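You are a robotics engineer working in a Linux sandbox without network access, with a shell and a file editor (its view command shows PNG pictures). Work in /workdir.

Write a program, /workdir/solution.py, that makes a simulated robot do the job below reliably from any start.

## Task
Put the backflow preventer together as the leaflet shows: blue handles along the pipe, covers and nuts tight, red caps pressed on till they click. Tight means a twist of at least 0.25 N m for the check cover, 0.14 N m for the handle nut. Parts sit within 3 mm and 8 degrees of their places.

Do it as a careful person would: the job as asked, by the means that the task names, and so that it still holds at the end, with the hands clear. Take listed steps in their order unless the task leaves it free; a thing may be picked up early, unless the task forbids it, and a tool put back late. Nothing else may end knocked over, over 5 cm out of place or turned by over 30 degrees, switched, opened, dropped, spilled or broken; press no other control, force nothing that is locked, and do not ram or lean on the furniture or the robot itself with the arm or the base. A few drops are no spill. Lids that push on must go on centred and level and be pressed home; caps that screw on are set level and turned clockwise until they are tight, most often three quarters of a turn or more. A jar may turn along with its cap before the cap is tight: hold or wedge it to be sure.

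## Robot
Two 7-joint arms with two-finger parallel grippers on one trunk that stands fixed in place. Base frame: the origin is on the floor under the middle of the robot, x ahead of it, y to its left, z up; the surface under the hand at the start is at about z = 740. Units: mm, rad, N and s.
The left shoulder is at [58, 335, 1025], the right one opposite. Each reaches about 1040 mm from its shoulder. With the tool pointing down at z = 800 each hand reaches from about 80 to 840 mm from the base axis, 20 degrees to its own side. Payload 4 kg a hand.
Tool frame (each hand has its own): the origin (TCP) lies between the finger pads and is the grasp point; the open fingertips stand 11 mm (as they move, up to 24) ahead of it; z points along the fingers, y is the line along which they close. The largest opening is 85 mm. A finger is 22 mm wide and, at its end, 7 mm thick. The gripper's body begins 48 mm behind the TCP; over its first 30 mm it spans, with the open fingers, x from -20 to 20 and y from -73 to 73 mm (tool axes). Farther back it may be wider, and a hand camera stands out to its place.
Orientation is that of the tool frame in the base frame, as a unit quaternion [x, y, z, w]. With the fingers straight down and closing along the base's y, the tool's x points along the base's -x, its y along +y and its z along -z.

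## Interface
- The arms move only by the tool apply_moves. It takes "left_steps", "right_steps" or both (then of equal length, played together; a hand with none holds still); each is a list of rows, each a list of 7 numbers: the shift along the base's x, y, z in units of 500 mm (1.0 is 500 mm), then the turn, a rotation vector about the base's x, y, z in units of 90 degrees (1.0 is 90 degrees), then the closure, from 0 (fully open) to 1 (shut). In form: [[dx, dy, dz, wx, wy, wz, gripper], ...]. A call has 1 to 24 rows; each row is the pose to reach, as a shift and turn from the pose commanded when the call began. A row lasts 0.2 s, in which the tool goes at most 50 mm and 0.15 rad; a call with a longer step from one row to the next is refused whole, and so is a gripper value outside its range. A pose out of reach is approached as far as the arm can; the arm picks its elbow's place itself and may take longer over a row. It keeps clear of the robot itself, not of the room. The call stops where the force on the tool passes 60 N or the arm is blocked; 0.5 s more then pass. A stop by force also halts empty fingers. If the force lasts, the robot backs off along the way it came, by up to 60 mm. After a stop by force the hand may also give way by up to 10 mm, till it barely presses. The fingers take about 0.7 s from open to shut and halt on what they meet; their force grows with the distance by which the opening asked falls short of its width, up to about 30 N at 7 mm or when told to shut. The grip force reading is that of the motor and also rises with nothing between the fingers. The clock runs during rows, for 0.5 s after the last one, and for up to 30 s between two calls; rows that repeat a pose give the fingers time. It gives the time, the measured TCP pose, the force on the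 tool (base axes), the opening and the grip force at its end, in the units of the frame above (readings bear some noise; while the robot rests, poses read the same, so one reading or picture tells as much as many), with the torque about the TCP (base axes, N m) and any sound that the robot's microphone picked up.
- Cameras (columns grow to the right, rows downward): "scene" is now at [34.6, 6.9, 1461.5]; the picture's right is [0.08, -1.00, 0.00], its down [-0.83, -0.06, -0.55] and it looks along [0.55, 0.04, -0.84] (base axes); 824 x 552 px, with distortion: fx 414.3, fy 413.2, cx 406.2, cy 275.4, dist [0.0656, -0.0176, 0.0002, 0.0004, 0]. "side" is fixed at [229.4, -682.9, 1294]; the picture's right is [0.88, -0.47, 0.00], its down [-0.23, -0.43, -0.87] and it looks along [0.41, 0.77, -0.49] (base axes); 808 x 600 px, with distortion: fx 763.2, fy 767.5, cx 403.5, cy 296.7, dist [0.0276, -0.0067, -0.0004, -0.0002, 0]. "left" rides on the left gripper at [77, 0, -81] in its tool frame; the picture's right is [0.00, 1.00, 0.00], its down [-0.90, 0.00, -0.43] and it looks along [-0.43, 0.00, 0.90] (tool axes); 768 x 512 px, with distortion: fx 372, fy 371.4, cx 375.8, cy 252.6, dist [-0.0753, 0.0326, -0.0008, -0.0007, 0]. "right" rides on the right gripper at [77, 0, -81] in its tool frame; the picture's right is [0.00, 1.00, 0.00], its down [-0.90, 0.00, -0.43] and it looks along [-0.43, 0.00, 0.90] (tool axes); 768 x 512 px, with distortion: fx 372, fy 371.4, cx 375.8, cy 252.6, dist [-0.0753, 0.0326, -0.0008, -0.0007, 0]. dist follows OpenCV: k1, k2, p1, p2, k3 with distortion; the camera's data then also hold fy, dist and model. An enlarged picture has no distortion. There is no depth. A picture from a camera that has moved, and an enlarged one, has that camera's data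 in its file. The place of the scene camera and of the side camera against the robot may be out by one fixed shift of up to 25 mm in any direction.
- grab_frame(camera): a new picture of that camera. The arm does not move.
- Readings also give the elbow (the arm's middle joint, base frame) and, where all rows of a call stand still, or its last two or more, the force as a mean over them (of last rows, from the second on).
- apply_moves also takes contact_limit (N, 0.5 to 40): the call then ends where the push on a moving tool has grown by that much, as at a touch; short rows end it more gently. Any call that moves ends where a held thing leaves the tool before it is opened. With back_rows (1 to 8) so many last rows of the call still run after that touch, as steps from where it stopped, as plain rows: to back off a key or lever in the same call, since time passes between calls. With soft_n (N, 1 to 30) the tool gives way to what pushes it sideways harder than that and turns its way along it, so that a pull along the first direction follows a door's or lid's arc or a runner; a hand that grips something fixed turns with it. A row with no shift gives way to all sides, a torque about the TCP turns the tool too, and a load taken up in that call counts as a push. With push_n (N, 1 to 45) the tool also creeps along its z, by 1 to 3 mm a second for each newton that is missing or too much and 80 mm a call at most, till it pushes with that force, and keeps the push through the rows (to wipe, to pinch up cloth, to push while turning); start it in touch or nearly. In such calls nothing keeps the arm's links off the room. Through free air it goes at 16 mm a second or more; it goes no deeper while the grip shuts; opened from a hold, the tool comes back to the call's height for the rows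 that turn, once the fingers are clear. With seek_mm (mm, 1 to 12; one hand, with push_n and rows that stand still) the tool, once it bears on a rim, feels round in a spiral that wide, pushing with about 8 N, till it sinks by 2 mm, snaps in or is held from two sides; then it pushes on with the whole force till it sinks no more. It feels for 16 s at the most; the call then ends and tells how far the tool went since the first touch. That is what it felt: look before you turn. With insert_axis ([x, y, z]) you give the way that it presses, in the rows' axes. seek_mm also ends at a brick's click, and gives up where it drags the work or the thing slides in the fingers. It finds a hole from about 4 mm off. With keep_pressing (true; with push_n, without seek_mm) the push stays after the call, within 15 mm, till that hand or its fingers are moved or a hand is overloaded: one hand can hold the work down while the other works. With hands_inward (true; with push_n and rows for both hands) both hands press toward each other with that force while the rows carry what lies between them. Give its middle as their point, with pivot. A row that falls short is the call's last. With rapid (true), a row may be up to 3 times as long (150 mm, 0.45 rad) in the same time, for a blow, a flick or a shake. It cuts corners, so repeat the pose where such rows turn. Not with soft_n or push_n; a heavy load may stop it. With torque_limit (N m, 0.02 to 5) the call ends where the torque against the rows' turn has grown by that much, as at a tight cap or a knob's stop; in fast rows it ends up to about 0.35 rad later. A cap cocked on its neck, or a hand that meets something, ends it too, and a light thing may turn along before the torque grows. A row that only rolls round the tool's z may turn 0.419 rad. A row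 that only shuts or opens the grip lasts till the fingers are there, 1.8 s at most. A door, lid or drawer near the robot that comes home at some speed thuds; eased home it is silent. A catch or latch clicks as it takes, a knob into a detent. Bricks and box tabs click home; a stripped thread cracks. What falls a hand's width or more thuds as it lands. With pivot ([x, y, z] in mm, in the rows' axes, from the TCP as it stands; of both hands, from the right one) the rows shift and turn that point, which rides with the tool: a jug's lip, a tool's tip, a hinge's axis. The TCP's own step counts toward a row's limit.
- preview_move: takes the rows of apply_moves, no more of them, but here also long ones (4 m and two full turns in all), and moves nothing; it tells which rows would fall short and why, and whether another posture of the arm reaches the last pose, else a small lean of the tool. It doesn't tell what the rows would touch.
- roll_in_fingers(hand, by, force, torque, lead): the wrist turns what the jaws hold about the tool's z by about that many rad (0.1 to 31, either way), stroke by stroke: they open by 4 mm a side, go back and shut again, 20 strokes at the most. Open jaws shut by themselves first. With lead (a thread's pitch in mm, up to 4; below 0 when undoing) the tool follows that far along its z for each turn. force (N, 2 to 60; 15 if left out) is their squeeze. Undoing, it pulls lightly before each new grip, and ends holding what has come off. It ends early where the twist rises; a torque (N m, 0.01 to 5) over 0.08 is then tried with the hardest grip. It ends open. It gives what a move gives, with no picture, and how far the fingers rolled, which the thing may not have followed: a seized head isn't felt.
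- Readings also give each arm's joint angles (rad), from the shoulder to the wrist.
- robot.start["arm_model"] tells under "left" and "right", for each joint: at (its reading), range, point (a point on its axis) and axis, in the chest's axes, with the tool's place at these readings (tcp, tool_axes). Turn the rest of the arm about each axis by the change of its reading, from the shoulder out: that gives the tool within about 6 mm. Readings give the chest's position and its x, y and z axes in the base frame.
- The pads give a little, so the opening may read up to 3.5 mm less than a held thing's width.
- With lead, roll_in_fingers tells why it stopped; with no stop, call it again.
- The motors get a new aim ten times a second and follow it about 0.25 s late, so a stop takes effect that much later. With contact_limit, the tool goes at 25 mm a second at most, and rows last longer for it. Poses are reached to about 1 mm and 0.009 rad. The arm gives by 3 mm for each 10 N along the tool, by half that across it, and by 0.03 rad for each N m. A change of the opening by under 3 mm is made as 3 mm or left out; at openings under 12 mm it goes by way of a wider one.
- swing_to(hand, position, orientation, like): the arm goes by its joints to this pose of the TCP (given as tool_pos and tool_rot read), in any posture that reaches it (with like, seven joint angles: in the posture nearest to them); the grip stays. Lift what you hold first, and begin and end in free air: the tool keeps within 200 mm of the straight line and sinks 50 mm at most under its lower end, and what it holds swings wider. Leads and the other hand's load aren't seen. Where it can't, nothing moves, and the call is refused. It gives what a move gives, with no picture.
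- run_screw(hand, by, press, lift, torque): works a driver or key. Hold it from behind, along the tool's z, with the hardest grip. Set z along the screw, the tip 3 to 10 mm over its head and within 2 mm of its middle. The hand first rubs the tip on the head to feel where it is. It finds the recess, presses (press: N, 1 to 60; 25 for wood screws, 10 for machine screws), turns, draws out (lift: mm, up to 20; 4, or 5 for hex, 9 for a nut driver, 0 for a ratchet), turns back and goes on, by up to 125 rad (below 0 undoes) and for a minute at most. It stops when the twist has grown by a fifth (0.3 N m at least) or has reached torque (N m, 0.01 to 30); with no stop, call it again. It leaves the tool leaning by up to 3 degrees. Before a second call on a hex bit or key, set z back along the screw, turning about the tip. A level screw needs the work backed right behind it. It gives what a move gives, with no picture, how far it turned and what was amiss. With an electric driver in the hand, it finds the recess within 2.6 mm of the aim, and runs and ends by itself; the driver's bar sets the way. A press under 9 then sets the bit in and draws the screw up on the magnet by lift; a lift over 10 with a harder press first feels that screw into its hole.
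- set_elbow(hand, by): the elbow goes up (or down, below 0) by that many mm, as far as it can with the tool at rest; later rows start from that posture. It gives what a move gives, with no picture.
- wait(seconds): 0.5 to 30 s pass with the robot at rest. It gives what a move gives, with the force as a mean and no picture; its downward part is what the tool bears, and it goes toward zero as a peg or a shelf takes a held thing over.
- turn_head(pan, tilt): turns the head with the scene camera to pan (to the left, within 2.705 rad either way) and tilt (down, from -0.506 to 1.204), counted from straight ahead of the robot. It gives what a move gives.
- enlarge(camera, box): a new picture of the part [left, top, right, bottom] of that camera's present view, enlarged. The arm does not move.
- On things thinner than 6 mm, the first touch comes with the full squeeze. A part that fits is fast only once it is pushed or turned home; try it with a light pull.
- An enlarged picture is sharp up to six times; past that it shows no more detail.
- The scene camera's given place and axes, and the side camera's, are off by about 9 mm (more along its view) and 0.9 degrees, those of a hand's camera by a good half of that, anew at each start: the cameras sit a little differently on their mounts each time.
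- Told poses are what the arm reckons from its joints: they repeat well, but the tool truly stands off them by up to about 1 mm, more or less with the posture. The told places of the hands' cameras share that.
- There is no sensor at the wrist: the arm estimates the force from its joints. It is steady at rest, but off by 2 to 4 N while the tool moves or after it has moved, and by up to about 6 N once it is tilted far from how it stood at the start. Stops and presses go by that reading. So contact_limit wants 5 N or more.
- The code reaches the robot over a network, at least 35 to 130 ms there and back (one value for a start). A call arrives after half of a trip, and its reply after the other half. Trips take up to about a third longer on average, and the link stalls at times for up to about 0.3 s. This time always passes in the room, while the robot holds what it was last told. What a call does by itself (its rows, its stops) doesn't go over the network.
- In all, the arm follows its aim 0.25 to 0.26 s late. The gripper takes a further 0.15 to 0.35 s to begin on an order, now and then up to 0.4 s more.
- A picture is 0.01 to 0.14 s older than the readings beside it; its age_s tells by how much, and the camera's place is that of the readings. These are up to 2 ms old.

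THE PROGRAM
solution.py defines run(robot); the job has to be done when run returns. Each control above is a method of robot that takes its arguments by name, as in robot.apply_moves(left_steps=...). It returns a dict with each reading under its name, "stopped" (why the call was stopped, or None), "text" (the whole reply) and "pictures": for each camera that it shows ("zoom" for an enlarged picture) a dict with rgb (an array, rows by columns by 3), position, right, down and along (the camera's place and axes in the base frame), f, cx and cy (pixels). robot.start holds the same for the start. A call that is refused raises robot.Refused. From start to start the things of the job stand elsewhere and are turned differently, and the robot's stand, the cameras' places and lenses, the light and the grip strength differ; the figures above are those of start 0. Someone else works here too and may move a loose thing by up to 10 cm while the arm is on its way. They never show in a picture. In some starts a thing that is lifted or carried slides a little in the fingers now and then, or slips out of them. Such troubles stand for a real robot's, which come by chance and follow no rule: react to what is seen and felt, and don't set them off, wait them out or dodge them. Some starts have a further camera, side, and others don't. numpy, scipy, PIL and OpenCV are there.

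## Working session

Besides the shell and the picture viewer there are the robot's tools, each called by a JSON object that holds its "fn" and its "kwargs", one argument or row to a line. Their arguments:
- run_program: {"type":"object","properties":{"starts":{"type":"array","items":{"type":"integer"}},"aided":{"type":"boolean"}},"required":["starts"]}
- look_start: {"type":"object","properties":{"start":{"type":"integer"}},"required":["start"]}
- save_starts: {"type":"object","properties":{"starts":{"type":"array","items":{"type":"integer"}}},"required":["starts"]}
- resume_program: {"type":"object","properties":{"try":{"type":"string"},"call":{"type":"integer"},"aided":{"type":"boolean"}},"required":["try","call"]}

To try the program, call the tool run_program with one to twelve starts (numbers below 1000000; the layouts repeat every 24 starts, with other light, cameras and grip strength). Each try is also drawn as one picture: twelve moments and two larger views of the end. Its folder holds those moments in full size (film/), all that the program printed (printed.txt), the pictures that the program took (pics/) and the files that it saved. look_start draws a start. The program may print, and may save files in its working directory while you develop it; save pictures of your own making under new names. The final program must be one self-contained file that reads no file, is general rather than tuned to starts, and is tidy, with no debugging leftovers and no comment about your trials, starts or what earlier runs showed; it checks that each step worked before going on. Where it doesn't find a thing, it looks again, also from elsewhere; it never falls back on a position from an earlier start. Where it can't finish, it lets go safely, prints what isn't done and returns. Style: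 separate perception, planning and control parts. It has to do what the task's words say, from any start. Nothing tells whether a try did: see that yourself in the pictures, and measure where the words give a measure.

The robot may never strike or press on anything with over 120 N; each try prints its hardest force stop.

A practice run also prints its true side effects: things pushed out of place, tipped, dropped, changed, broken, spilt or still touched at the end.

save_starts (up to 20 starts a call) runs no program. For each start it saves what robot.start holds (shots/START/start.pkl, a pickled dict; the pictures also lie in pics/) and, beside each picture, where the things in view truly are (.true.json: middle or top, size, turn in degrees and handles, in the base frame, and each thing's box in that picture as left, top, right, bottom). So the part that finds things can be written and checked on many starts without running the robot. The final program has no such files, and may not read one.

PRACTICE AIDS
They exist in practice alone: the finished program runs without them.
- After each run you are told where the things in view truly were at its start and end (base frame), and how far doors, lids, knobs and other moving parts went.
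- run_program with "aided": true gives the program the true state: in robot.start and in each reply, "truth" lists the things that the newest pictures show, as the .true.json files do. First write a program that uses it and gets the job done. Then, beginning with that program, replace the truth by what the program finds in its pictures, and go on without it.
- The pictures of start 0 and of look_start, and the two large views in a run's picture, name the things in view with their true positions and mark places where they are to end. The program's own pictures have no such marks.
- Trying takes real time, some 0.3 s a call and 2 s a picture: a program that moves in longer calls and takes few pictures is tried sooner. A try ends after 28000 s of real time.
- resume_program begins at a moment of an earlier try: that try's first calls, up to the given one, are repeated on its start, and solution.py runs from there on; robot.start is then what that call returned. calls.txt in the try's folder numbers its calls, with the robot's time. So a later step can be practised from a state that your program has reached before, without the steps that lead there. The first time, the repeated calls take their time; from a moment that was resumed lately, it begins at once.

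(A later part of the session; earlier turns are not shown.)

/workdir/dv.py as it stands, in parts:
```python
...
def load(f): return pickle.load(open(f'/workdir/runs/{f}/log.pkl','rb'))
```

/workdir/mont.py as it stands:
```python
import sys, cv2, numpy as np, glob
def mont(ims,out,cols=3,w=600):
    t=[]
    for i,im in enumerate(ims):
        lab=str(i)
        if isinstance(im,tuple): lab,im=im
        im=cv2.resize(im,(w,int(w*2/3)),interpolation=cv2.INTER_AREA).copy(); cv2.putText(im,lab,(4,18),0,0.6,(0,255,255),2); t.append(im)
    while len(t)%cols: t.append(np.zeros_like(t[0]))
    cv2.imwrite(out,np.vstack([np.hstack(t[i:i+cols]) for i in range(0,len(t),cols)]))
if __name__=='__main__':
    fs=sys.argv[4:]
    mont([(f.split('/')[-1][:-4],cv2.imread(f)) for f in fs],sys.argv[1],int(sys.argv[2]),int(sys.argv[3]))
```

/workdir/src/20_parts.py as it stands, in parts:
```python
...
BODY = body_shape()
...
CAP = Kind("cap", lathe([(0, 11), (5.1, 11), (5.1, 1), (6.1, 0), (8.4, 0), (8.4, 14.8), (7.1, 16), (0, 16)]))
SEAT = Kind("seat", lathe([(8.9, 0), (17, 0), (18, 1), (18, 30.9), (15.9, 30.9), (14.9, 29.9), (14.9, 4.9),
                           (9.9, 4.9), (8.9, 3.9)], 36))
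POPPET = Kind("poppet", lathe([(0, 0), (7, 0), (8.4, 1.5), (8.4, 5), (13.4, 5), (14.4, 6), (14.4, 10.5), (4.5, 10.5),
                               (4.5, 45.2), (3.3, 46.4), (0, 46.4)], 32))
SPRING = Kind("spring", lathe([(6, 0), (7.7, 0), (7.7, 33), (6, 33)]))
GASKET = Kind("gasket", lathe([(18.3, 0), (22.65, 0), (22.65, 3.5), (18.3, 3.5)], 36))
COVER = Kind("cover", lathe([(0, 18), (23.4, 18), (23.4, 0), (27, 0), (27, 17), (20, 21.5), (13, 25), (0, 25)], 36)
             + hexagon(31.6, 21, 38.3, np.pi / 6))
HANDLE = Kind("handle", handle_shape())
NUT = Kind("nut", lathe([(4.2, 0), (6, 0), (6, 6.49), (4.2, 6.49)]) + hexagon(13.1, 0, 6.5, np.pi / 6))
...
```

```bash
cd /workdir && sed -n '/^calib/,$p' runs/012_start18/say.txt | sed 's/ q\[[^]]*\]//; s/; the commanded pose.*//; s/right_s=//' | grep -v '^  \.[0-9]* [0-9.]*  [0-9]* \[.*/0\.[01]$' | cut -c1-260; grep -h 'out of reach' runs/012_start{9,23,3}/say.txt | cut -c1-330 | head -5
```

```text
calib [479.23  83.26 740.03] [0.05 0.   1.09] 0.7108352916840833 [-0.16 -0.23  0.08] [-0.03  0.02 -0.06]
mount [ 0.29 -2.    1.95] [-0.22  0.71 -0.74]
caps [array([ 566.09, -523.27,  757.  ]), array([ 589.25, -472.48,  757.  ]), array([ 685.42, -586.27,  757.  ]), array([ 731.86, -172.24,  757.  ]), array([ 761.12, -371.2 ,  757.  ])]
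===== cap
fit [ 761.32 -372.4   749.34] [ 0.2  -1.2   0.34] 0.703816626248805
  .40 80.3  2 [761.7, -372.6, 777.3] F[-0.1, 0.8, 1.2] T0.05 o16.8/20.1
  .42 83.0  9 [761.7, -372.3, 802.8] F[-0.5, 0.5, 0.7] T-0.06 o16.8/19.5
  .44 89.2  24 [386.6, 103.0, 840.0] F[-0.1, -0.2, 1.6] T-0.11 o16.8/20.1
  .45 90.0  1 [386.7, 103.1, 840.3] F[-0.2, -0.1, 1.6] T-0.11 o16.8/20.0
held [ 0.44  0.21 -0.38] [-0.1   0.08  0.25] 0.6844266331081936
body [ 0.03  0.73 -0.1 ] 0.6819018133436507
correct [-0.28  0.56  0.  ]
  .48 91.7  3 [386.6, 103.9, 840.1] F[0.4, 0.2, 1.1] T-0.1 o16.8/19.9
held [ 0.39  0.21 -0.33] [-0.12  0.03  0.23] 0.6873022505696046
body [ 0.14  0.55 -0.23] 0.675247145511734
correct [-0.07 -0.33  0.  ]
  .51 93.3  3 [386.6, 104.0, 840.2] F[0.4, 0.2, 1.2] T-0.1 o16.8/19.7
  .52 96.2  contact=6 10 [386.7, 103.6, 824.7] F[-1.0, 0.5, 2.4] T-0.08 o16.8/19.8 stopped in row 10 (right hand): the force on the tool changed by as much as was asked
got [-0.2  -0.03 56.88]
  .54 98.0  push_n=10 5 [386.9, 103.9, 824.6] F[-2.1, -1.9, 10.4] T-0.09 o16.8/19.9
got [-0.51 -0.31 56.78]
  .59 105.1  5 [386.3, 103.7, 855.1] F[-0.4, -1.1, 0.6] T-0.25 o0.0/22.5
  .60 107.6  contact=5 10 [386.2, 103.9, 837.3] F[-1.2, 0.3, 1.3] T-0.12 o0.0/18.5 stopped in row 9 (right hand): the force on the tool changed by as much as was asked
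touch [ 86.56 -40.08  73.34]
  .61 109.4  push_n=10 6 [386.4, 104.1, 837.1] F[-2.5, -2.2, 9.6] T-0.11 o0.0/18.7
pushed 10 [ 86.32 -40.23  73.14]
  .62 111.3  push_n=20 6 [386.4, 104.1, 836.8] F[-4.4, -5.3, 19.9] T-0.12 o0.0/19.1
pushed 20 [ 86.32 -40.23  72.84]
  .63 113.1  push_n=30 6 [386.5, 103.7, 835.6] F[-6.3, -9.5, 29.5] T-0.11 o0.0/19.0 heard: snap
pushed 30 [ 86.31 -39.81  71.64]
  .64 114.9  push_n=45 6 [386.5, 103.7, 835.5] F[-9.2, -14.1, 44.9] T-0.11 o0.0/19.2
pushed 45 [ 86.31 -39.81  71.54]
  .65 116.2  3 [386.4, 104.5, 850.3] F[-0.6, 0.7, 0.5] T-0.1 o0.0/22.6
  .66 118.0  2 [386.5, 104.4, 850.4] F[-0.6, 0.7, 0.5] T-0.1 o85.2/0.2
===== seat
fit [ 526.04 -204.17  749.65] [ 0.04 -0.17  0.15] 0.7139263258003156
  .75 132.7  2 [526.5, -204.0, 789.7] F[-0.4, -0.7, 1.3] T-0.1 o36.0/28.4
  .77 135.3  9 [526.0, -203.7, 814.5] F[-0.7, 0.2, 0.6] T-0.19 o36.0/28.8
  .79 139.1  15 [438.5, 74.5, 871.3] F[-0.2, -0.4, 0.8] T-0.14 o36.0/28.2
held [ 0.94  0.06 -0.42] [ 0.51  2.64 -0.03] 0.20811521178568737
body [-0.26 -0.39  0.27] 0.6485654733865039
correct [-0.29 -1.18  0.  ]
  .82 140.8  3 [437.8, 73.5, 871.4] F[-0.6, 0.7, 0.2] T-0.18 o36.0/28.1
held [-0.43  0.11 -0.87] [0.38 0.2  0.37] 0.22305102590853568
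body [-0.34 -0.27 -0.03] 0.6521286824057851
correct [-0.03  1.27  0.  ]
  .85 142.4  3 [437.7, 74.3, 871.2] F[-0.1, 0.1, 0.7] T-0.19 o36.0/28.3
  .86 146.3  contact=6 15 [437.8, 74.3, 846.2] F[-0.1, 0.2, 1.5] T-0.04 o36.0/28.3 stopped in row 15 (right hand): the force on the tool changed by as much as was asked
got [ 0.14  0.45 61.42]
  .88 148.1  push_n=10 5 [437.9, 74.3, 846.1] F[-1.6, -1.9, 9.8] T-0.03 o36.0/28.0
got [ 0.1   0.4  61.32]
  .94 157.5  contact=5 10 [438.1, 74.3, 855.8] F[-0.8, 0.2, 1.3] T-0.17 o26.4/0.1 stopped in row 8 (right hand): the force on the tool changed by as much as was asked
touch [42.09  0.12 92.14]
  .95 159.3  push_n=10 6 [438.5, 74.6, 855.6] F[-2.4, -2.0, 9.3] T-0.16 o26.8/1.6
pushed 10 [41.63 -0.08 91.94]
  .96 162.4  push_n=30 6 [439.5, 76.0, 855.7] F[-3.1, -6.1, 30.3] T-0.12 o22.8/5.0
pushed 30 [40.35 -1.23 92.04]
===== poppet
fit [ 544.78 -269.96  753.3 ] [-0.22  0.04  0.5 ] 0.6851584743517652
  .107 180.6  2 [544.7, -270.5, 806.1] F[0.0, 0.4, 1.6] T-0.13 o8.8/28.9
  .109 183.2  9 [544.3, -270.3, 831.5] F[-0.7, 0.0, 1.1] T-0.22 o8.8/29.1
  .111 187.2  16 [437.8, 73.8, 887.5] F[-1.3, 0.0, 0.2] T-0.06 o8.8/28.7
held [-1.41  0.3  -1.22] [-0.01 -1.19 -0.11] 0.4643442318977118
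body [-0.27  0.08  0.15] 0.6385158058304288
correct [-0.46  1.91  0.  ]
  .114 188.9  3 [437.9, 75.9, 887.6] F[-0.2, 0.3, 0.7] T-0.1 o8.8/29.0
held [ 1.23  0.26 -0.1 ] [ 0.07  2.99 -0.05] 0.3559648840973396
body [ 0.42 -0.01  0.15] 0.6453217487536238
correct [ 0.58 -2.87  0.  ]
  .117 190.5  3 [438.2, 72.9, 887.8] F[-1.0, -0.1, 1.2] T-0.15 o8.8/28.7
  .118 194.6  contact=6 17 [438.2, 73.5, 854.7] F[-1.4, 0.6, 3.0] T-0.09 o8.8/28.9
got [ 0.14 -0.57 57.69]
  .120 196.4  push_n=10 5 [438.2, 73.9, 854.5] F[-2.8, -1.3, 10.5] T-0.1 o8.8/28.7
got [-0.02 -0.87 57.49]
===== spring
fit [ 486.82 -267.01  739.44] [-0.18 -0.01 -0.06] 0.5384322663810951
  .132 217.2  2 [486.8, -266.8, 784.7] F[-0.6, 0.0, 1.0] T-0.16 o15.2/19.2
  .134 219.8  9 [486.6, -267.1, 809.6] F[-1.0, -0.3, 1.0] T-0.2 o15.2/18.6
  .136 223.6  15 [438.2, 73.8, 899.4] F[-0.4, 0.5, 1.5] T-0.14 o15.2/18.9
held [-0.17 -0.03 -0.15] [-0.01  0.03 -0.  ] 0.3519319304991671
body [-0.45 -0.18  0.12] 0.6485892034114676
correct [-0.32  0.56  0.  ]
  .139 225.2  3 [438.1, 74.8, 899.1] F[-0.8, 0.3, 1.4] T-0.16 o15.2/18.6
held [-0.19 -0.02 -0.17] [-0.01  0.03 -0.  ] 0.3671986543301056
body [-0.37 -0.07 -0.01] 0.6445659819182206
correct [-0.16 -0.3   0.  ]
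  .142 226.8  3 [438.2, 74.8, 899.2] F[-0.8, 0.2, 1.4] T-0.16 o15.2/18.9
  .143 231.9  contact=6 22 [437.8, 74.5, 857.5] F[-0.6, -0.7, 5.8] T-0.05 o15.2/18.5
got [ 0.23 -0.02 71.42]
  .147 237.6  2 [438.0, 74.7, 884.9] F[-0.7, 1.1, 1.7] T-0.23 o85.2/0.2
===== gasket
fit [ 614.89 -199.92  760.4 ] [-0.11  0.08  1.15] 0.6267702646476218
  .157 259.9  2 [615.1, -200.1, 782.4] F[-1.3, 0.2, 1.1] T-0.06 o45.2/16.8
  .159 261.1  9 [615.1, -200.3, 791.3] F[-0.9, 1.0, 1.3] T-0.2 o38.7/0.1 stopped in row 3 (right hand): the held thing left the tool
SETBACK stopped in row 3 (right hand): the held thing left the tool
===== cover
fit [ 614.97 -275.07  749.44] [-0.03 -0.07 -0.41] 0.6812765663670243
  .170 283.7  2 [615.2, -275.6, 800.0] F[-0.7, 0.1, 0.7] T-0.1 o32.0/24.1
  .172 286.3  9 [615.0, -275.0, 825.2] F[-1.0, 1.4, -1.6] T-0.34 o32.0/23.6
  .174 290.2  16 [437.8, 74.4, 896.3] F[-1.1, 1.5, -0.9] T-0.14 o32.0/24.2
held [0.22 0.01 0.09] [ 0.31 -0.53 -0.3 ] 0.76925848204281
body [-0.06  0.11  0.17] 0.650524909256756
correct [ 0.43 -0.31  0.  ]
  .177 291.9  3 [439.0, 74.5, 896.4] F[-1.1, -0.2, -1.3] T-0.16 o32.0/24.2
held [0.22 0.01 0.08] [ 0.32 -0.53 -0.32] 0.7648843978001495
body [-0.1   0.32  0.05] 0.6527547805400885
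correct [-0.73 -0.27  0.  ]
  .180 293.6  3 [438.2, 73.3, 895.9] F[-2.2, -1.1, -0.5] T-0.16 o32.0/24.3
  .181 297.5  contact=6 17 [438.1, 73.8, 869.8] F[-0.7, -0.2, 0.5] T-0.05 o32.0/24.2 stopped in row 17 (right hand): the force on the tool changed by as much as was asked
got [ 0.34  0.33 79.3 ]
  .183 299.3  push_n=6 5 [438.1, 73.8, 869.8] F[-1.3, -1.2, 5.4] T-0.05 o32.0/23.8
got [ 0.34  0.33 79.3 ]
  .184 349.9 roll_ hand=right by=12.0 force=25 torque=0.4 lead=1.5 [437.8, 74.4, 866.6] F[0.8, -0.4, 2.0] T-0.04 o48.8/0.1 fingers rolled: 12.008 strokes: 5
got [-0.13  0.05 76.1 ]
  .186 393.7 roll_ hand=right by=12.0 force=25 torque=0.4 lead=1.5 [437.2, 74.5, 864.2] F[-1.2, 0.9, 1.3] T-0.03 o48.8/0.0 fingers rolled: 6.44 strokes: 5 stopped: the twist at the wrist rose to the torque asked for
got [ 0.21 -0.04 73.71]
  .188 406.6 roll_ hand=right by=12.0 force=25 torque=0.4 lead=1.5 [437.4, 74.5, 864.3] F[-0.1, 0.3, 1.7] T-0.14 o48.8/0.0 fingers rolled: 0.0 strokes: 2 stopped: the twist at the wrist rose to the torque asked for
got [ 0.22  0.25 73.81]
===== handle
fit [ 615.02 -350.25  748.56] [ 0.02 -0.25 -0.94] 0.589166513309505
  .201 429.0  2 [615.2, -350.8, 775.0] F[-1.0, -0.8, 0.8] T-0.03 o17.9/21.7
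  .203 431.6  9 [615.1, -350.4, 800.1] F[0.1, -0.1, 0.2] T-0.23 o17.9/21.6
  .205 436.6  21 [354.2, 55.9, 861.7] F[-1.0, -0.3, 1.4] T-0.14 o17.9/21.8
held [ 0.02  0.02 -0.21] [-0.12  0.43 -1.24] 0.6194359745034692
body [-0.3   0.73  0.16] 0.4907348763079222
correct [-0.37  0.59  0.  ]
  .208 438.4  3 [354.3, 55.9, 861.7] F[-1.0, -0.2, 1.4] T-0.14 o17.9/22.0
held [-0.02  0.02 -0.18] [-0.09  0.48 -1.27] 0.6299965666381918
body [-0.2   0.57  0.16] 0.49922354083378057
correct [-0.33  0.46  0.  ]
  .211 440.0  3 [354.2, 57.1, 861.4] F[-0.9, 0.3, 2.0] T-0.12 o17.9/21.7
  .212 443.7  contact=6 15 [353.2, 56.8, 833.4] F[-0.3, -1.4, 4.0] T0.02 o17.9/21.6
got [ 0.48 -0.87 67.43]
  .214 445.4  push_n=10 5 [353.2, 56.8, 833.4] F[-1.7, -3.2, 9.4] T0.01 o17.9/21.7
got [ 0.42 -0.91 67.43]
===== nut
fit [ 679.7  -349.91  758.1 ] [-0.3   0.09  0.35] 0.5696049257178445
  .226 466.0  2 [680.0, -349.4, 782.5] F[-1.0, 0.2, 1.2] T-0.07 o12.7/23.5
  .228 468.6  9 [679.8, -349.7, 807.3] F[-1.4, 0.7, 0.8] T-0.14 o12.7/23.6
  .230 473.8  22 [353.8, 55.3, 859.8] F[-0.5, 0.3, 1.1] T-0.03 o12.7/23.7
held [-0.35  0.11 -0.43] [ 0.04 -0.73 -0.03] 0.6219284536638349
body [ 0.38  0.15 -0.38] 0.43425233119646267
correct [0.22 1.36 0.  ]
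  .233 475.4  3 [353.6, 56.6, 860.2] F[-1.0, 0.6, 0.3] T-0.08 o12.7/23.8
held [-0.44  0.11 -0.33] [ 0.04 -0.76 -0.07] 0.6178065201028324
body [ 0.27  0.03 -0.04] 0.4319121612106447
correct [0.26 0.1  0.  ]
  .236 477.0  3 [354.7, 56.8, 860.2] F[-1.5, 0.4, 0.9] T-0.09 o12.7/23.5
  .237 479.2  contact=6 9 [353.8, 57.0, 851.6] F[-0.7, 1.5, 0.6] T-0.02 o12.7/23.6 stopped in row 8 (right hand): the force on the tool changed by as much as was asked
got [-0.18 -0.37 86.65]
  .239 481.0  push_n=6 5 [353.9, 57.0, 851.6] F[-2.9, -0.6, 6.5] T-0.03 o12.7/23.3
got [-0.28 -0.35 86.65]
  .240 529.9 roll_ hand=right by=12.0 force=25 torque=0.2 lead=1.25 [354.2, 56.1, 849.0] F[-0.9, -0.1, 1.1] T-0.07 o21.2/0.0 fingers rolled: 12.008 strokes: 5
got [ 0.17 -0.14 84.05]
  .242 588.4 roll_ hand=right by=12.0 force=25 torque=0.2 lead=1.25 [354.3, 56.6, 847.1] F[-0.7, 0.5, 1.1] T-0.03 o21.2/0.0 fingers rolled: 12.008 strokes: 6
got [ 0.16 -0.26 82.15]
  .244 647.4 roll_ hand=right by=12.0 force=25 torque=0.2 lead=1.25 [353.6, 56.7, 845.5] F[-1.0, 0.4, 1.2] T-0.12 o20.4/0.1 fingers rolled: 12.008 strokes: 6
got [ 0.61 -0.09 80.56]
  .35 75.7  right_s=18 [769.9, -377.6, 905.1] F[0.1, -0.6, -0.5] T-0.15 o85.3/0.0 q[-0.6, 1.8, 2.0] right hand out of reach, approached as far as the arm can: row 12 (row 12: joint 4 at its end (1 is at the shoulder); short by 9.0 mm and 0.087 rad)
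SETBACK a pose was out of reach
  .37 77.5  right_s=4 [768.7, -377.5, 915.4] F[-0.4, 0.2, 0.4] T-0.17 o85.3/0.2 q[-0.7, 1.8, 2.0] right hand out of reach, approached as far as the arm can: row 1 (row 1: joint 4 at its end (1 is at the shoulder); short by 19.0 mm and 0.0 rad)
  .45 91.4  right_s=21 [746.5, -145.8, 908.6] F[0.9, -0.3, 1.8] T-0.14 o16.8/20.5 q[0.9, 1.8, 2.1] right hand out of reach, approached as far as the arm can: row 4 (row 4: joint 4 at its end (1 is at the shoulder); short by 22.0 mm and 0.0 rad)
SETBACK a pose was out of reach
```

```bash
cd /workdir && rm -f tmp/a.png; python3 - <<'EOF'
from dv import *
L=load('012_start18'); K={k.name:k.shape for k in (CAP,SEAT,POPPET,SPRING,GASKET,COVER,HANDLE,NUT)}; K['body']=BODY
print([(l['n'],l['tag']) for l in L if l['box'] is not None and l['tag']!='calib'])
EOF
```

```text
[(34, 'cap'), (36, 'cap'), (39, 'cap'), (41, 'cap'), (43, 'cap'), (46, 'cap'), (49, 'cap'), (53, 'cap'), (58, 'cap'), (67, 'cap'), (69, 'seat'), (71, 'seat'), (74, 'seat'), (76, 'seat'), (78, 'seat'), (80, 'seat'), (83, 'seat'), (87, 'seat'), (92, 'seat'), (99, 'seat'), (101, 'poppet'), (103, 'poppet'), (106, 'poppet'), (108, 'poppet'), (110, 'poppet'), (112, 'poppet'), (115, 'poppet'), (119, 'poppet'), (124, 'poppet'), (126, 'spring'), (128, 'spring'), (131, 'spring'), (133, 'spring'), (135, 'spring'), (137, 'spring'), (140, 'spring'), (144, 'spring'), (148, 'spring'), (150, 'gasket'), (152, 'gasket'), (156, 'gasket'), (158, 'gasket'), (164, 'cover'), (166, 'cover'), (169, 'cover'), (171, 'cover'), (173, 'cover'), (175, 'cover'), (178, 'cover'), (182, 'cover'), (185, 'cover'), (187, 'cover'), (189, 'cover'), (193, 'cover'), (195, 'handle'), (197, 'handle'), (200, 'handle'), (202, 'handle'), (204, 'handle'), (206, 'handle'), (209, 'handle'),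 (213, 'handle'), (218, 'handle'), (220, 'nut'), (222, 'nut'), (225, 'nut'), (227, 'nut'), (229, 'nut'), (231, 'nut'), (234, 'nut'), (238, 'nut'), (241, 'nut'), (243, 'nut'), (245, 'nut'), (249, 'nut')]
```

```bash
cd /workdir; ls; wc -l src/*.py *.py; cat mk.sh; cat src/00_dev.py src/10_geometry.py
```

```text
__pycache__
ba0.py
camtool.py
dev.py
dv.py
e1.py
e2.py
e3.py
e4.py
e5.py
e6.py
e7.py
e8.py
fit2.py
fitbody.py
fitparts.py
mk.sh
mont.py
ortho.py
pics
runs
shots
solution.py
src
start0
starts.py
tmp
truth.py
xl2.py
xl3.py
xlib.py
    16 src/00_dev.py
   170 src/10_geometry.py
    71 src/20_parts.py
   141 src/30_vision.py
    68 src/40_arm.py
   121 src/60_hand.py
    36 ba0.py
    14 camtool.py
    66 dev.py
    24 dv.py
    13 e1.py
    18 e2.py
    25 e3.py
    31 e4.py
    36 e5.py
   112 e6.py
    28 e7.py
    97 e8.py
    58 fit2.py
    43 fitbody.py
    42 fitparts.py
    12 mont.py
    27 ortho.py
   696 solution.py
     4 starts.py
     9 truth.py
    14 xl2.py
    11 xl3.py
    63 xlib.py
  2066 total
#!/bin/bash
cat src/[0-9]*.py "$@" > solution.py; python3 -m py_compile solution.py
import time, pickle, json, sys
LOG=[]; TAG=['']
def say(*a): print(*a,file=open('say.txt','a'))
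def trace(link,control,arguments,reply):
    link.n=getattr(link,'n',0)+1
    r=link.readings
    if control in ('grab_frame','enlarge'): return
    hs=[h for h in ('left','right') if h+'_steps' in arguments or arguments.get('hand')==h]
    extra=[l[:330] for l in reply['text'].split('\n') if not l.startswith(('left_','right_','chest','head pan','time')) and 'joints allow' not in l]
    opt=' '.join('%s=%s'%(k[:7],len(v) if k.endswith('steps') else (np.round(v,2).tolist() if not isinstance(v,str) else v)) for k,v in arguments.items())
    say('  .%d'%link.n,r['time'],control[:5].replace('apply',''),opt,*['%s F%s T%s o%s/%s q%s'%(r[h+'_tool_pos'],r[h+'_wrist_force'],r[h+'_torque'][2],r[h+'_opening'],r[h+'_finger_force'],[round(r[h+'_joint angles'][k],1) for k in (2,5,6)]) for h in hs or (['left','right'] if control=='wait' else [])],*extra)
def keep(hand,pic,box):
    pic={k:v for k,v in pic.items() if k!='truth'}; pic['rgb']=cv2.imencode('.jpg',np.asarray(pic['rgb'])[...,::-1],[1,97,cv2.IMWRITE_JPEG_SAMPLING_FACTOR,cv2.IMWRITE_JPEG_SAMPLING_FACTOR_444])[1]
    h=hand.side
    LOG.append(dict(n=hand.link.n,tag=TAG[0],cam=h,box=box,pic=pic,mount=hand.mount,state={k:v for k,v in hand.link.readings.items() if k.startswith(h)}))
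def save(): pickle.dump(LOG,open('log.pkl','wb'))
import itertools
from dataclasses import dataclass

import cv2
import numpy as np
from scipy.spatial.transform import Rotation

# ======================================================================================
# Geometry. Lengths are in mm, angles in rad; a pose is a 4 x 4 matrix.
# ======================================================================================

X, Y, UP = np.eye(3)


def unit(v):
    return v / np.maximum(np.linalg.norm(v, axis=-1, keepdims=True), 1e-12)


def length(v):
    return float(np.linalg.norm(v))


def turn(rotvec):
    return cv2.Rodrigues(np.asarray(rotvec, float))[0]


def rotvec_of(rot):
    return Rotation.from_matrix(rot).as_rotvec()


def angle_between(a, b):
    return float(np.arctan2(length(np.cross(a, b)), np.dot(a, b)))


def swing(a, b):
    """The shortest rotation that takes direction a to direction b."""
    axis = np.cross(a, b)
    if length(axis) < 1e-9:
        axis = np.cross(a, X if abs(a[0]) < 0.9 else Y)
    return turn(unit(axis) * angle_between(a, b))


def wrap(angle, period=2 * np.pi):
    return (angle + period / 2) % period - period / 2


def heading(v):
    return float(np.arctan2(v[1], v[0]))


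def level(angle):
    """The horizontal direction with this heading."""
    return np.array([np.cos(angle), np.sin(angle), 0.0])


def pose(position=(0, 0, 0), rot=np.eye(3)):
    matrix = np.eye(4)
    matrix[:3, :3], matrix[:3, 3] = rot, position
    return matrix


def inverse(p):
    return pose(-p[:3, :3].T @ p[:3, 3], p[:3, :3].T)


def apply(p, points):
    return np.asarray(points, float) @ p[:3, :3].T + p[:3, 3]


def shifted(p, by):
    return pose(p[:3, 3] + by, p[:3, :3])


def nudged(p, step):
    """The pose shifted by step[:3] and turned about its own origin by step[3:], in outer axes."""
    return pose(p[:3, 3] + step[:3], turn(step[3:]) @ p[:3, :3])


class Shape:
    """A solid made of convex four-sided faces, which can tell the edges that a camera sees of it."""

    def __init__(self, vertices, faces):
        self.vertices, self.faces = np.asarray(vertices, float), np.asarray(faces)
        corner = self.vertices[self.faces]
        self.normals = unit(np.cross(corner[:, 2] - corner[:, 0], corner[:, 3] - corner[:, 1]))
        ends = np.sort(np.stack([self.faces, np.roll(self.faces, -1, 1)], -1).reshape(-1, 2), 1)
        order = np.lexsort(ends.T)
        paired = np.flatnonzero((ends[order[1:]] == ends[order[:-1]]).all(1))
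        self.edges = ends[order[paired]]
        self.sides = np.stack([order[paired], order[paired + 1]], 1) // 4
        self.crease = (self.normals[self.sides[:, 0]] * self.normals[self.sides[:, 1]]).sum(1) < 0.88

    def __add__(self, other):
        return Shape(np.vstack([self.vertices, other.vertices]),
                     np.vstack([self.faces, other.faces + len(self.vertices)]))

    def at(self, position=(0, 0, 0), rot=np.eye(3)):
        return Shape(self.vertices @ rot.T + position, self.faces)

    def facing(self, eye):
        return ((eye - self.vertices[self.faces[:, 0]]) * self.normals).sum(1) > 0

    def hides(self, eye, points):
        """Which of the points lie behind the shape, seen from the eye."""
        front = self.facing(eye)
        corner = self.vertices[self.faces[front]] - eye
        normals, rays = self.normals[front], (points - eye).T.astype(np.float32)
        hidden = normals.astype(np.float32) @ rays < (normals * corner[:, 0]).sum(1)[:, None] - 0.05
        for k in range(4):
            hidden &= np.cross(corner[:, k], corner[:, (k + 1) % 4]).astype(np.float32) @ rays <= 0
        return hidden.any(0)

    def outline(self, eye, spacing):
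        """Points along the creases and contours in sight, spaced by an angle of view.

        Gives each point's edge and its share of the way along that edge."""
        front = self.facing(eye)[self.sides]
        shown = np.flatnonzero((front[:, 0] != front[:, 1]) | (self.crease & front.any(1)))
        ends = unit(self.vertices[self.edges[shown]] - eye)
        span = np.linalg.norm(ends[:, 1] - ends[:, 0], axis=1)
        total = np.cumsum(span)
        along = np.arange(spacing / 2, total[-1], spacing)
        index = np.searchsorted(total, along)
        edge, share = shown[index], 1 - (total[index] - along) / span[index]
        seen = ~self.hides(eye, self.on_edges(edge, share)[0])
        return edge[seen], share[seen]

    def on_edges(self, edge, share):
        a, b = self.vertices[self.edges[edge, 0]], self.vertices[self.edges[edge, 1]]
        return a + (b - a) * share[:, None], unit(b - a)


def skin(rings):
    """The solid bounded by a closed series of rings of points. A ring of like points is a pole."""
    rings = np.asarray(rings, float)
    ring = np.arange(rings.size // 3).reshape(rings.shape[:2])
    pole = np.ptp(rings, axis=1).max(1) < 1e-9
    ring[pole] = ring[pole, :1]
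    upper = np.roll(ring, -1, 0)
    faces = np.stack([ring, np.roll(ring, -1, 1), np.roll(upper, -1, 1), upper], -1)
    return Shape(rings.reshape(-1, 3), faces[~(pole & np.roll(pole, -1))].reshape(-1, 4))


def circle(radius, height, sides, phase=0.0):
    return [radius * level(phase + 2 * np.pi * k / sides) + height * UP for k in range(sides)]


def lathe(profile, sides=24, phase=0.0):
    """The solid swept by a closed (radius, height) profile that runs outward at the bottom."""
    return skin([circle(radius, height, sides, phase) for radius, height in profile])


def rod(radius, bottom, top, sides=24, phase=0.0, chamfer=0.0):
    crown = [(radius, top - chamfer), (radius - chamfer, top)] if chamfer else [(radius, top)]
    return lathe([(0, bottom), (radius, bottom), *crown, (0, top)], sides, phase)


def hexagon(flats, bottom, top, phase=0.0):
    return rod(flats / np.sqrt(3), bottom, top, 6, phase)


def block(low, high):
    return Shape(list(itertools.product(*zip(low, high))),
                 [(0, 1, 3, 2), (4, 6, 7, 5), (0, 4, 5, 1), (2, 3, 7, 6), (0, 2, 6, 4), (1, 5, 7, 3)])


def slab(corners, half):
    """The solid between x = -half and x = half over four (y, z) corners, given counterclockwise."""
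    a, b, c, d = corners
    return Shape([(x, *corner) for x in (-half, half) for corner in (a, d, b, c)], block(-UP, UP).faces)
```

```bash
cd /workdir; cat src/20_parts.py src/30_vision.py
```

```text
# ======================================================================================
# The things of the job. A part's frame has its origin under its middle and z along its axis.
# The body's frame has its origin under the plate, x along the pipe and the cocks toward -y.
# ======================================================================================

TABLE, BOARD = 740.0, 749.0
CHAMBERS, STEMS = [(-42, 0), (42, 0)], [(-128, 0), (128, 0)]
COCKS = [(-86, -40), (0, -40), (86, -40)]


def body_shape():
    shape = block((-159.7, -59.4, 0), (159.7, 59.4, 10)) + block((-55, -56.9, 9), (55, -42.8, 10.2))
    shape += rod(16, -110, 110).at((0, 0, 42), turn(Y * np.pi / 2))
    for x, y in CHAMBERS:
        shape += lathe([(0, 21), (16, 21.5), (19.5, 24), (22, 28), (23, 33), (23, 83.1), (19.55, 83.1),
                        (18.35, 81.9), (18.35, 61.1), (0, 61.1)], 40).at((x, y, 0))
    for x, y in STEMS:
        shape += (rod(9.9, 45, 67.8) + rod(5.55, 67, 77.5, 4, np.pi / 4) + rod(4, 77, 89, 16, chamfer=1)).at((x, y, 0))
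        valve = hexagon(33, 100.3, 112.7, np.pi / 6) + hexagon(33, 143.3, 155.7, np.pi / 6) + rod(18.55, 82, 94)
        valve += lathe([(0, 112), (16.2, 112), (18, 118), (19, 124), (19, 132), (18, 138), (16.2, 144), (0, 144)])
        shape += valve.at((0, 0, 42), turn(Y * np.sign(x) * np.pi / 2))
    for x, y in COCKS:
        shape += (hexagon(14.8, 35.3, 56, np.pi / 6) + rod(4.8, 55, 66, 16, chamfer=1)).at((x, y, 0))
        shape += rod(5.9, 5, 38, 12).at((x, 0, 42.1), turn(X * np.pi / 2))
    return shape


def handle_shape():
    def ring(quarter, z):
        half = quarter + [(-x, y) for x, y in quarter[::-1]]
        return [(side * x, side * y, z) for side in (1, -1) for x, y in half]
    rim, hole = [(29, 4.4), (28.4, 6.2), (26.8, 7), (9, 8.9)], [(4.3, 2), (4.3, 4.3), (3, 4.3), (1.5, 4.3)]
    return skin([ring(hole, 0), ring(rim, 0), ring(rim, 11), ring(hole, 11)])


BODY = body_shape()


@dataclass(eq=False)
class Kind:
    name: str
    shape: Shape


CAP = Kind("cap", lathe([(0, 11), (5.1, 11), (5.1, 1), (6.1, 0), (8.4, 0), (8.4, 14.8), (7.1, 16), (0, 16)]))
SEAT = Kind("seat", lathe([(8.9, 0), (17, 0), (18, 1), (18, 30.9), (15.9, 30.9), (14.9, 29.9), (14.9, 4.9),
                           (9.9, 4.9), (8.9, 3.9)], 36))
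POPPET = Kind("poppet", lathe([(0, 0), (7, 0), (8.4, 1.5), (8.4, 5), (13.4, 5), (14.4, 6), (14.4, 10.5), (4.5, 10.5),
                               (4.5, 45.2), (3.3, 46.4), (0, 46.4)], 32))
SPRING = Kind("spring", lathe([(6, 0), (7.7, 0), (7.7, 33), (6, 33)]))
GASKET = Kind("gasket", lathe([(18.3, 0), (22.65, 0), (22.65, 3.5), (18.3, 3.5)], 36))
COVER = Kind("cover", lathe([(0, 18), (23.4, 18), (23.4, 0), (27, 0), (27, 17), (20, 21.5), (13, 25), (0, 25)], 36)
             + hexagon(31.6, 21, 38.3, np.pi / 6))
HANDLE = Kind("handle", handle_shape())
NUT = Kind("nut", lathe([(4.2, 0), (6, 0), (6, 6.49), (4.2, 6.49)]) + hexagon(13.1, 0, 6.5, np.pi / 6))


def fingertip(opening):
    """How far the fingertips stand ahead of the TCP."""
    return float(np.interp(opening, (0, 17, 29, 42, 59, 72, 85), (24.1, 24.3, 23.7, 22.1, 19.1, 15.5, 11.0)))


def fingers_shape(opening):
    """Both fingers with their links in the tool's frame, a little larger than they are."""
    gap, tip = opening / 2, fingertip(opening)
    finger = block((-11.5, gap - 0.4, tip - 38), (11.5, gap + 8, tip + 0.5))
    finger += slab([(gap + 1, tip - 48), (gap + 17, tip - 48), (gap + 14, tip - 1), (gap + 1, tip - 1)], 9)
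    finger += slab([(max(gap - 9, 0), -64), (78, -64), (gap + 38, tip - 48), (gap + 1, tip - 41)], 17)
    return finger + finger.at(rot=turn(np.pi * UP))


# ======================================================================================
# Perception: pictures, and fitting shapes to their edges
# ======================================================================================

CAMERA_PITCH = np.radians(25.5)
CAMERA_MOUNT = pose((77, 0, -81), turn(-CAMERA_PITCH * Y) @ turn(np.pi / 2 * UP))
STANCE_ERROR = 0.35


class View:
    """A hand camera's picture without distortion, and where it was taken from."""

    def __init__(self, picture, tool, mount, opening):
        self.focal = np.array([picture["f"], picture.get("fy", picture["f"])], float)
        self.centre = np.array([picture["cx"], picture["cy"]], float)
        self.rgb = np.asarray(picture["rgb"])
        if picture.get("dist") is not None:
            matrix = np.array([[self.focal[0], 0, self.centre[0]], [0, self.focal[1], self.centre[1]], [0, 0, 1]])
            self.rgb = cv2.undistort(self.rgb, matrix, np.array(picture["dist"], float))
        self.size = np.array(self.rgb.shape[1::-1])
        self.tool, self.mount, self.fingers = tool, mount, fingers_shape(opening)
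        self.layers = []

    @property
    def pose(self):
        return self.tool @ self.mount

    def pixels(self, local):
        return local[..., :2] / np.maximum(local[..., 2:], 1.0) * self.focal + self.centre

    def project(self, points):
        return self.pixels(apply(inverse(self.pose), points))

    def rays(self, pixels):
        flat = (np.asarray(pixels, float) - self.centre) / self.focal
        return np.concatenate([flat, np.ones_like(flat[..., :1])], -1) @ self.pose[:3, :3].T

    def on_level(self, pixels, height):
        rays, eye = self.rays(pixels), self.pose[:3, 3]
        return eye + rays * (height - eye[2]) / np.minimum(rays[..., 2:], -1e-3)

    def scale(self, point):
        """Pixels for each mm at this point."""
        return self.focal[0] / max(apply(inverse(self.pose), point)[2], 20.0)

    def shows(self, points):
        """Which of the points are in the picture and not behind the fingers."""
        pixels = self.project(points)
        inside = (pixels > 4).all(1) & (pixels < self.size - 5).all(1)
        return inside & ~self.fingers.hides(self.mount[:3, 3], apply(inverse(self.tool), points))

    def layer(self, depth):
        """The smoothed picture, halved so many times."""
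        while len(self.layers) <= depth:
            self.layers.append(cv2.pyrDown(self.layers[-1]) if self.layers
                               else cv2.GaussianBlur(self.rgb.astype(np.float32), (0, 0), 0.8))
        return self.layers[depth]

    def edges_across(self, pixels, normals, reach):
        """The strongest edges that cross short lines: their offsets in pixels, weights and pixel size."""
        depth = int(np.clip(np.ceil(np.log2(reach / 9)), 0, 3))
        steps = np.arange(-np.ceil(reach / 2 ** depth) - 2, np.ceil(reach / 2 ** depth) + 3)
        line = pixels[:, None] / 2 ** depth + steps[:, None] * normals[:, None]
        profile = 0
        for aside in (-2, 0, 2):
            where = (line + aside * normals[:, None, ::-1] * (1, -1)).astype(np.float32)
            profile += cv2.remap(self.layer(depth), where, None, cv2.INTER_LINEAR, borderMode=cv2.BORDER_REPLICATE) / 3
        slope = np.linalg.norm(profile[:, 2:] - profile[:, :-2], axis=2) / 2
        a, b, c = slope[:, :-2], slope[:, 1:-1], slope[:, 2:]
        strength = np.where((b > a) & (b >= c), b, 0)
        offset = steps[2:-2] + np.clip(0.5 * (a - c) / np.minimum(a - 2 * b + c, -1e-6), -0.5, 0.5)
        best = np.argsort(-strength, 1)[:, :4]
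        strength = np.take_along_axis(strength, best, 1) ** 2
        return np.take_along_axis(offset, best, 1) * 2 ** depth, strength / (strength + 30), 2 ** depth


@dataclass
class Fit:
    pose: np.ndarray
    match: float = 0.0
    mount_error: np.ndarray = None


def edge_evidence(shape, where, view, camera, reach, hiders):
    """For points on the shape's outline: how its shift and turn, and the camera's, move each across
    its edge, and the picture's edges near it. All are in pixels of the layer that was searched."""
    eye, scale = camera[:3, 3], view.scale(where[:3, 3])
    spacing = max(5.0, 0.6 * reach * scale) / view.focal[0]
    local, along = shape.on_edges(*shape.outline(apply(inverse(where), eye), spacing))
    points, along = apply(where, local), along @ where[:3, :3].T
    keep = view.shows(points)
    for other, its_pose in hiders:
        keep &= ~other.hides(apply(inverse(its_pose), eye), apply(inverse(its_pose), points))
    if keep.sum() < 4:
        return None
    points, seen, along = points[keep], apply(inverse(camera), points[keep]), along[keep] @ camera[:3, :3]
    pixels = view.pixels(seen)
    normals = unit(view.pixels(seen + 0.01 * along) - pixels)[:, ::-1] * (1, -1)
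    offsets, weights, size = view.edges_across(pixels, normals, max(reach * scale, 3.0))
    pull = np.c_[normals * view.focal, -(normals * (pixels - view.centre)).sum(1)] / seen[:, 2:] / size
    outer = pull @ camera[:3, :3].T
    return (np.c_[outer, np.cross(points - where[:3, 3], outer)], -np.c_[pull, np.cross(seen, pull)],
            offsets / size, weights)


def fit_shape(shape, guess, views, doubt, reaches, hiders=(), stance=STANCE_ERROR, mount_doubt=None):
    """Moves the shape till its edges lie on the pictures' edges.

    doubt is how far the guess may be out (six standard deviations, or their covariance); reaches are the
    distances at which edges are sought, pass by pass. The tool may stand off each told pose by stance.
    With mount_doubt, the camera's seat on the hand is fitted too."""
    stations = [tuple(view.tool[:3, 3]) for view in views]
    slots = [12 + 3 * list(dict.fromkeys(stations)).index(station) for station in stations]
    spread = np.full(max(slots) + 3, max(stance, 1e-6))
    spread[6:12] = 1e-6 if mount_doubt is None else mount_doubt
    prior = np.diag(spread ** -2.0)
    prior[:6, :6] = np.linalg.inv(doubt if np.ndim(doubt) == 2 else np.diag(np.square(doubt)))
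    state, match = np.zeros(len(spread)), 0.0
    for reach in reaches:
        rows = []
        for view, slot in zip(views, slots):
            camera = shifted(view.pose, state[slot:slot + 3]) @ nudged(np.eye(4), state[6:12])
            evidence = edge_evidence(shape, nudged(guess, state[:6]), view, camera, reach, hiders)
            if evidence:
                slope = np.zeros((len(evidence[0]), len(state)))
                slope[:, :6], slope[:, 6:12], slope[:, slot:slot + 3] = *evidence[:2], -evidence[0][:, :3]
                rows.append((slope, *evidence[2:]))
        if not rows:
            return Fit(guess)
        slope, offsets, weights = map(np.concatenate, zip(*rows))
        step = np.zeros(len(state))
        for width in np.geomspace(max(np.abs(offsets).max() / 2, 1.0), 1.0, 7):
            share = weights * np.exp(-0.5 * ((offsets - (slope @ step)[:, None]) / width) ** 2)
            total = share.sum(1)
            trust = total / (total + 0.15) / (2 * width) ** 2
            step = np.linalg.solve(slope.T @ (slope * trust[:, None]) + prior,
                                   slope.T @ (trust * (share * offsets).sum(1) / (total + 1e-9)) - prior @ state)
        state, match = state + step, float(share.max(1).mean())
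    return Fit(nudged(guess, state[:6]), match, state[6:12])
```

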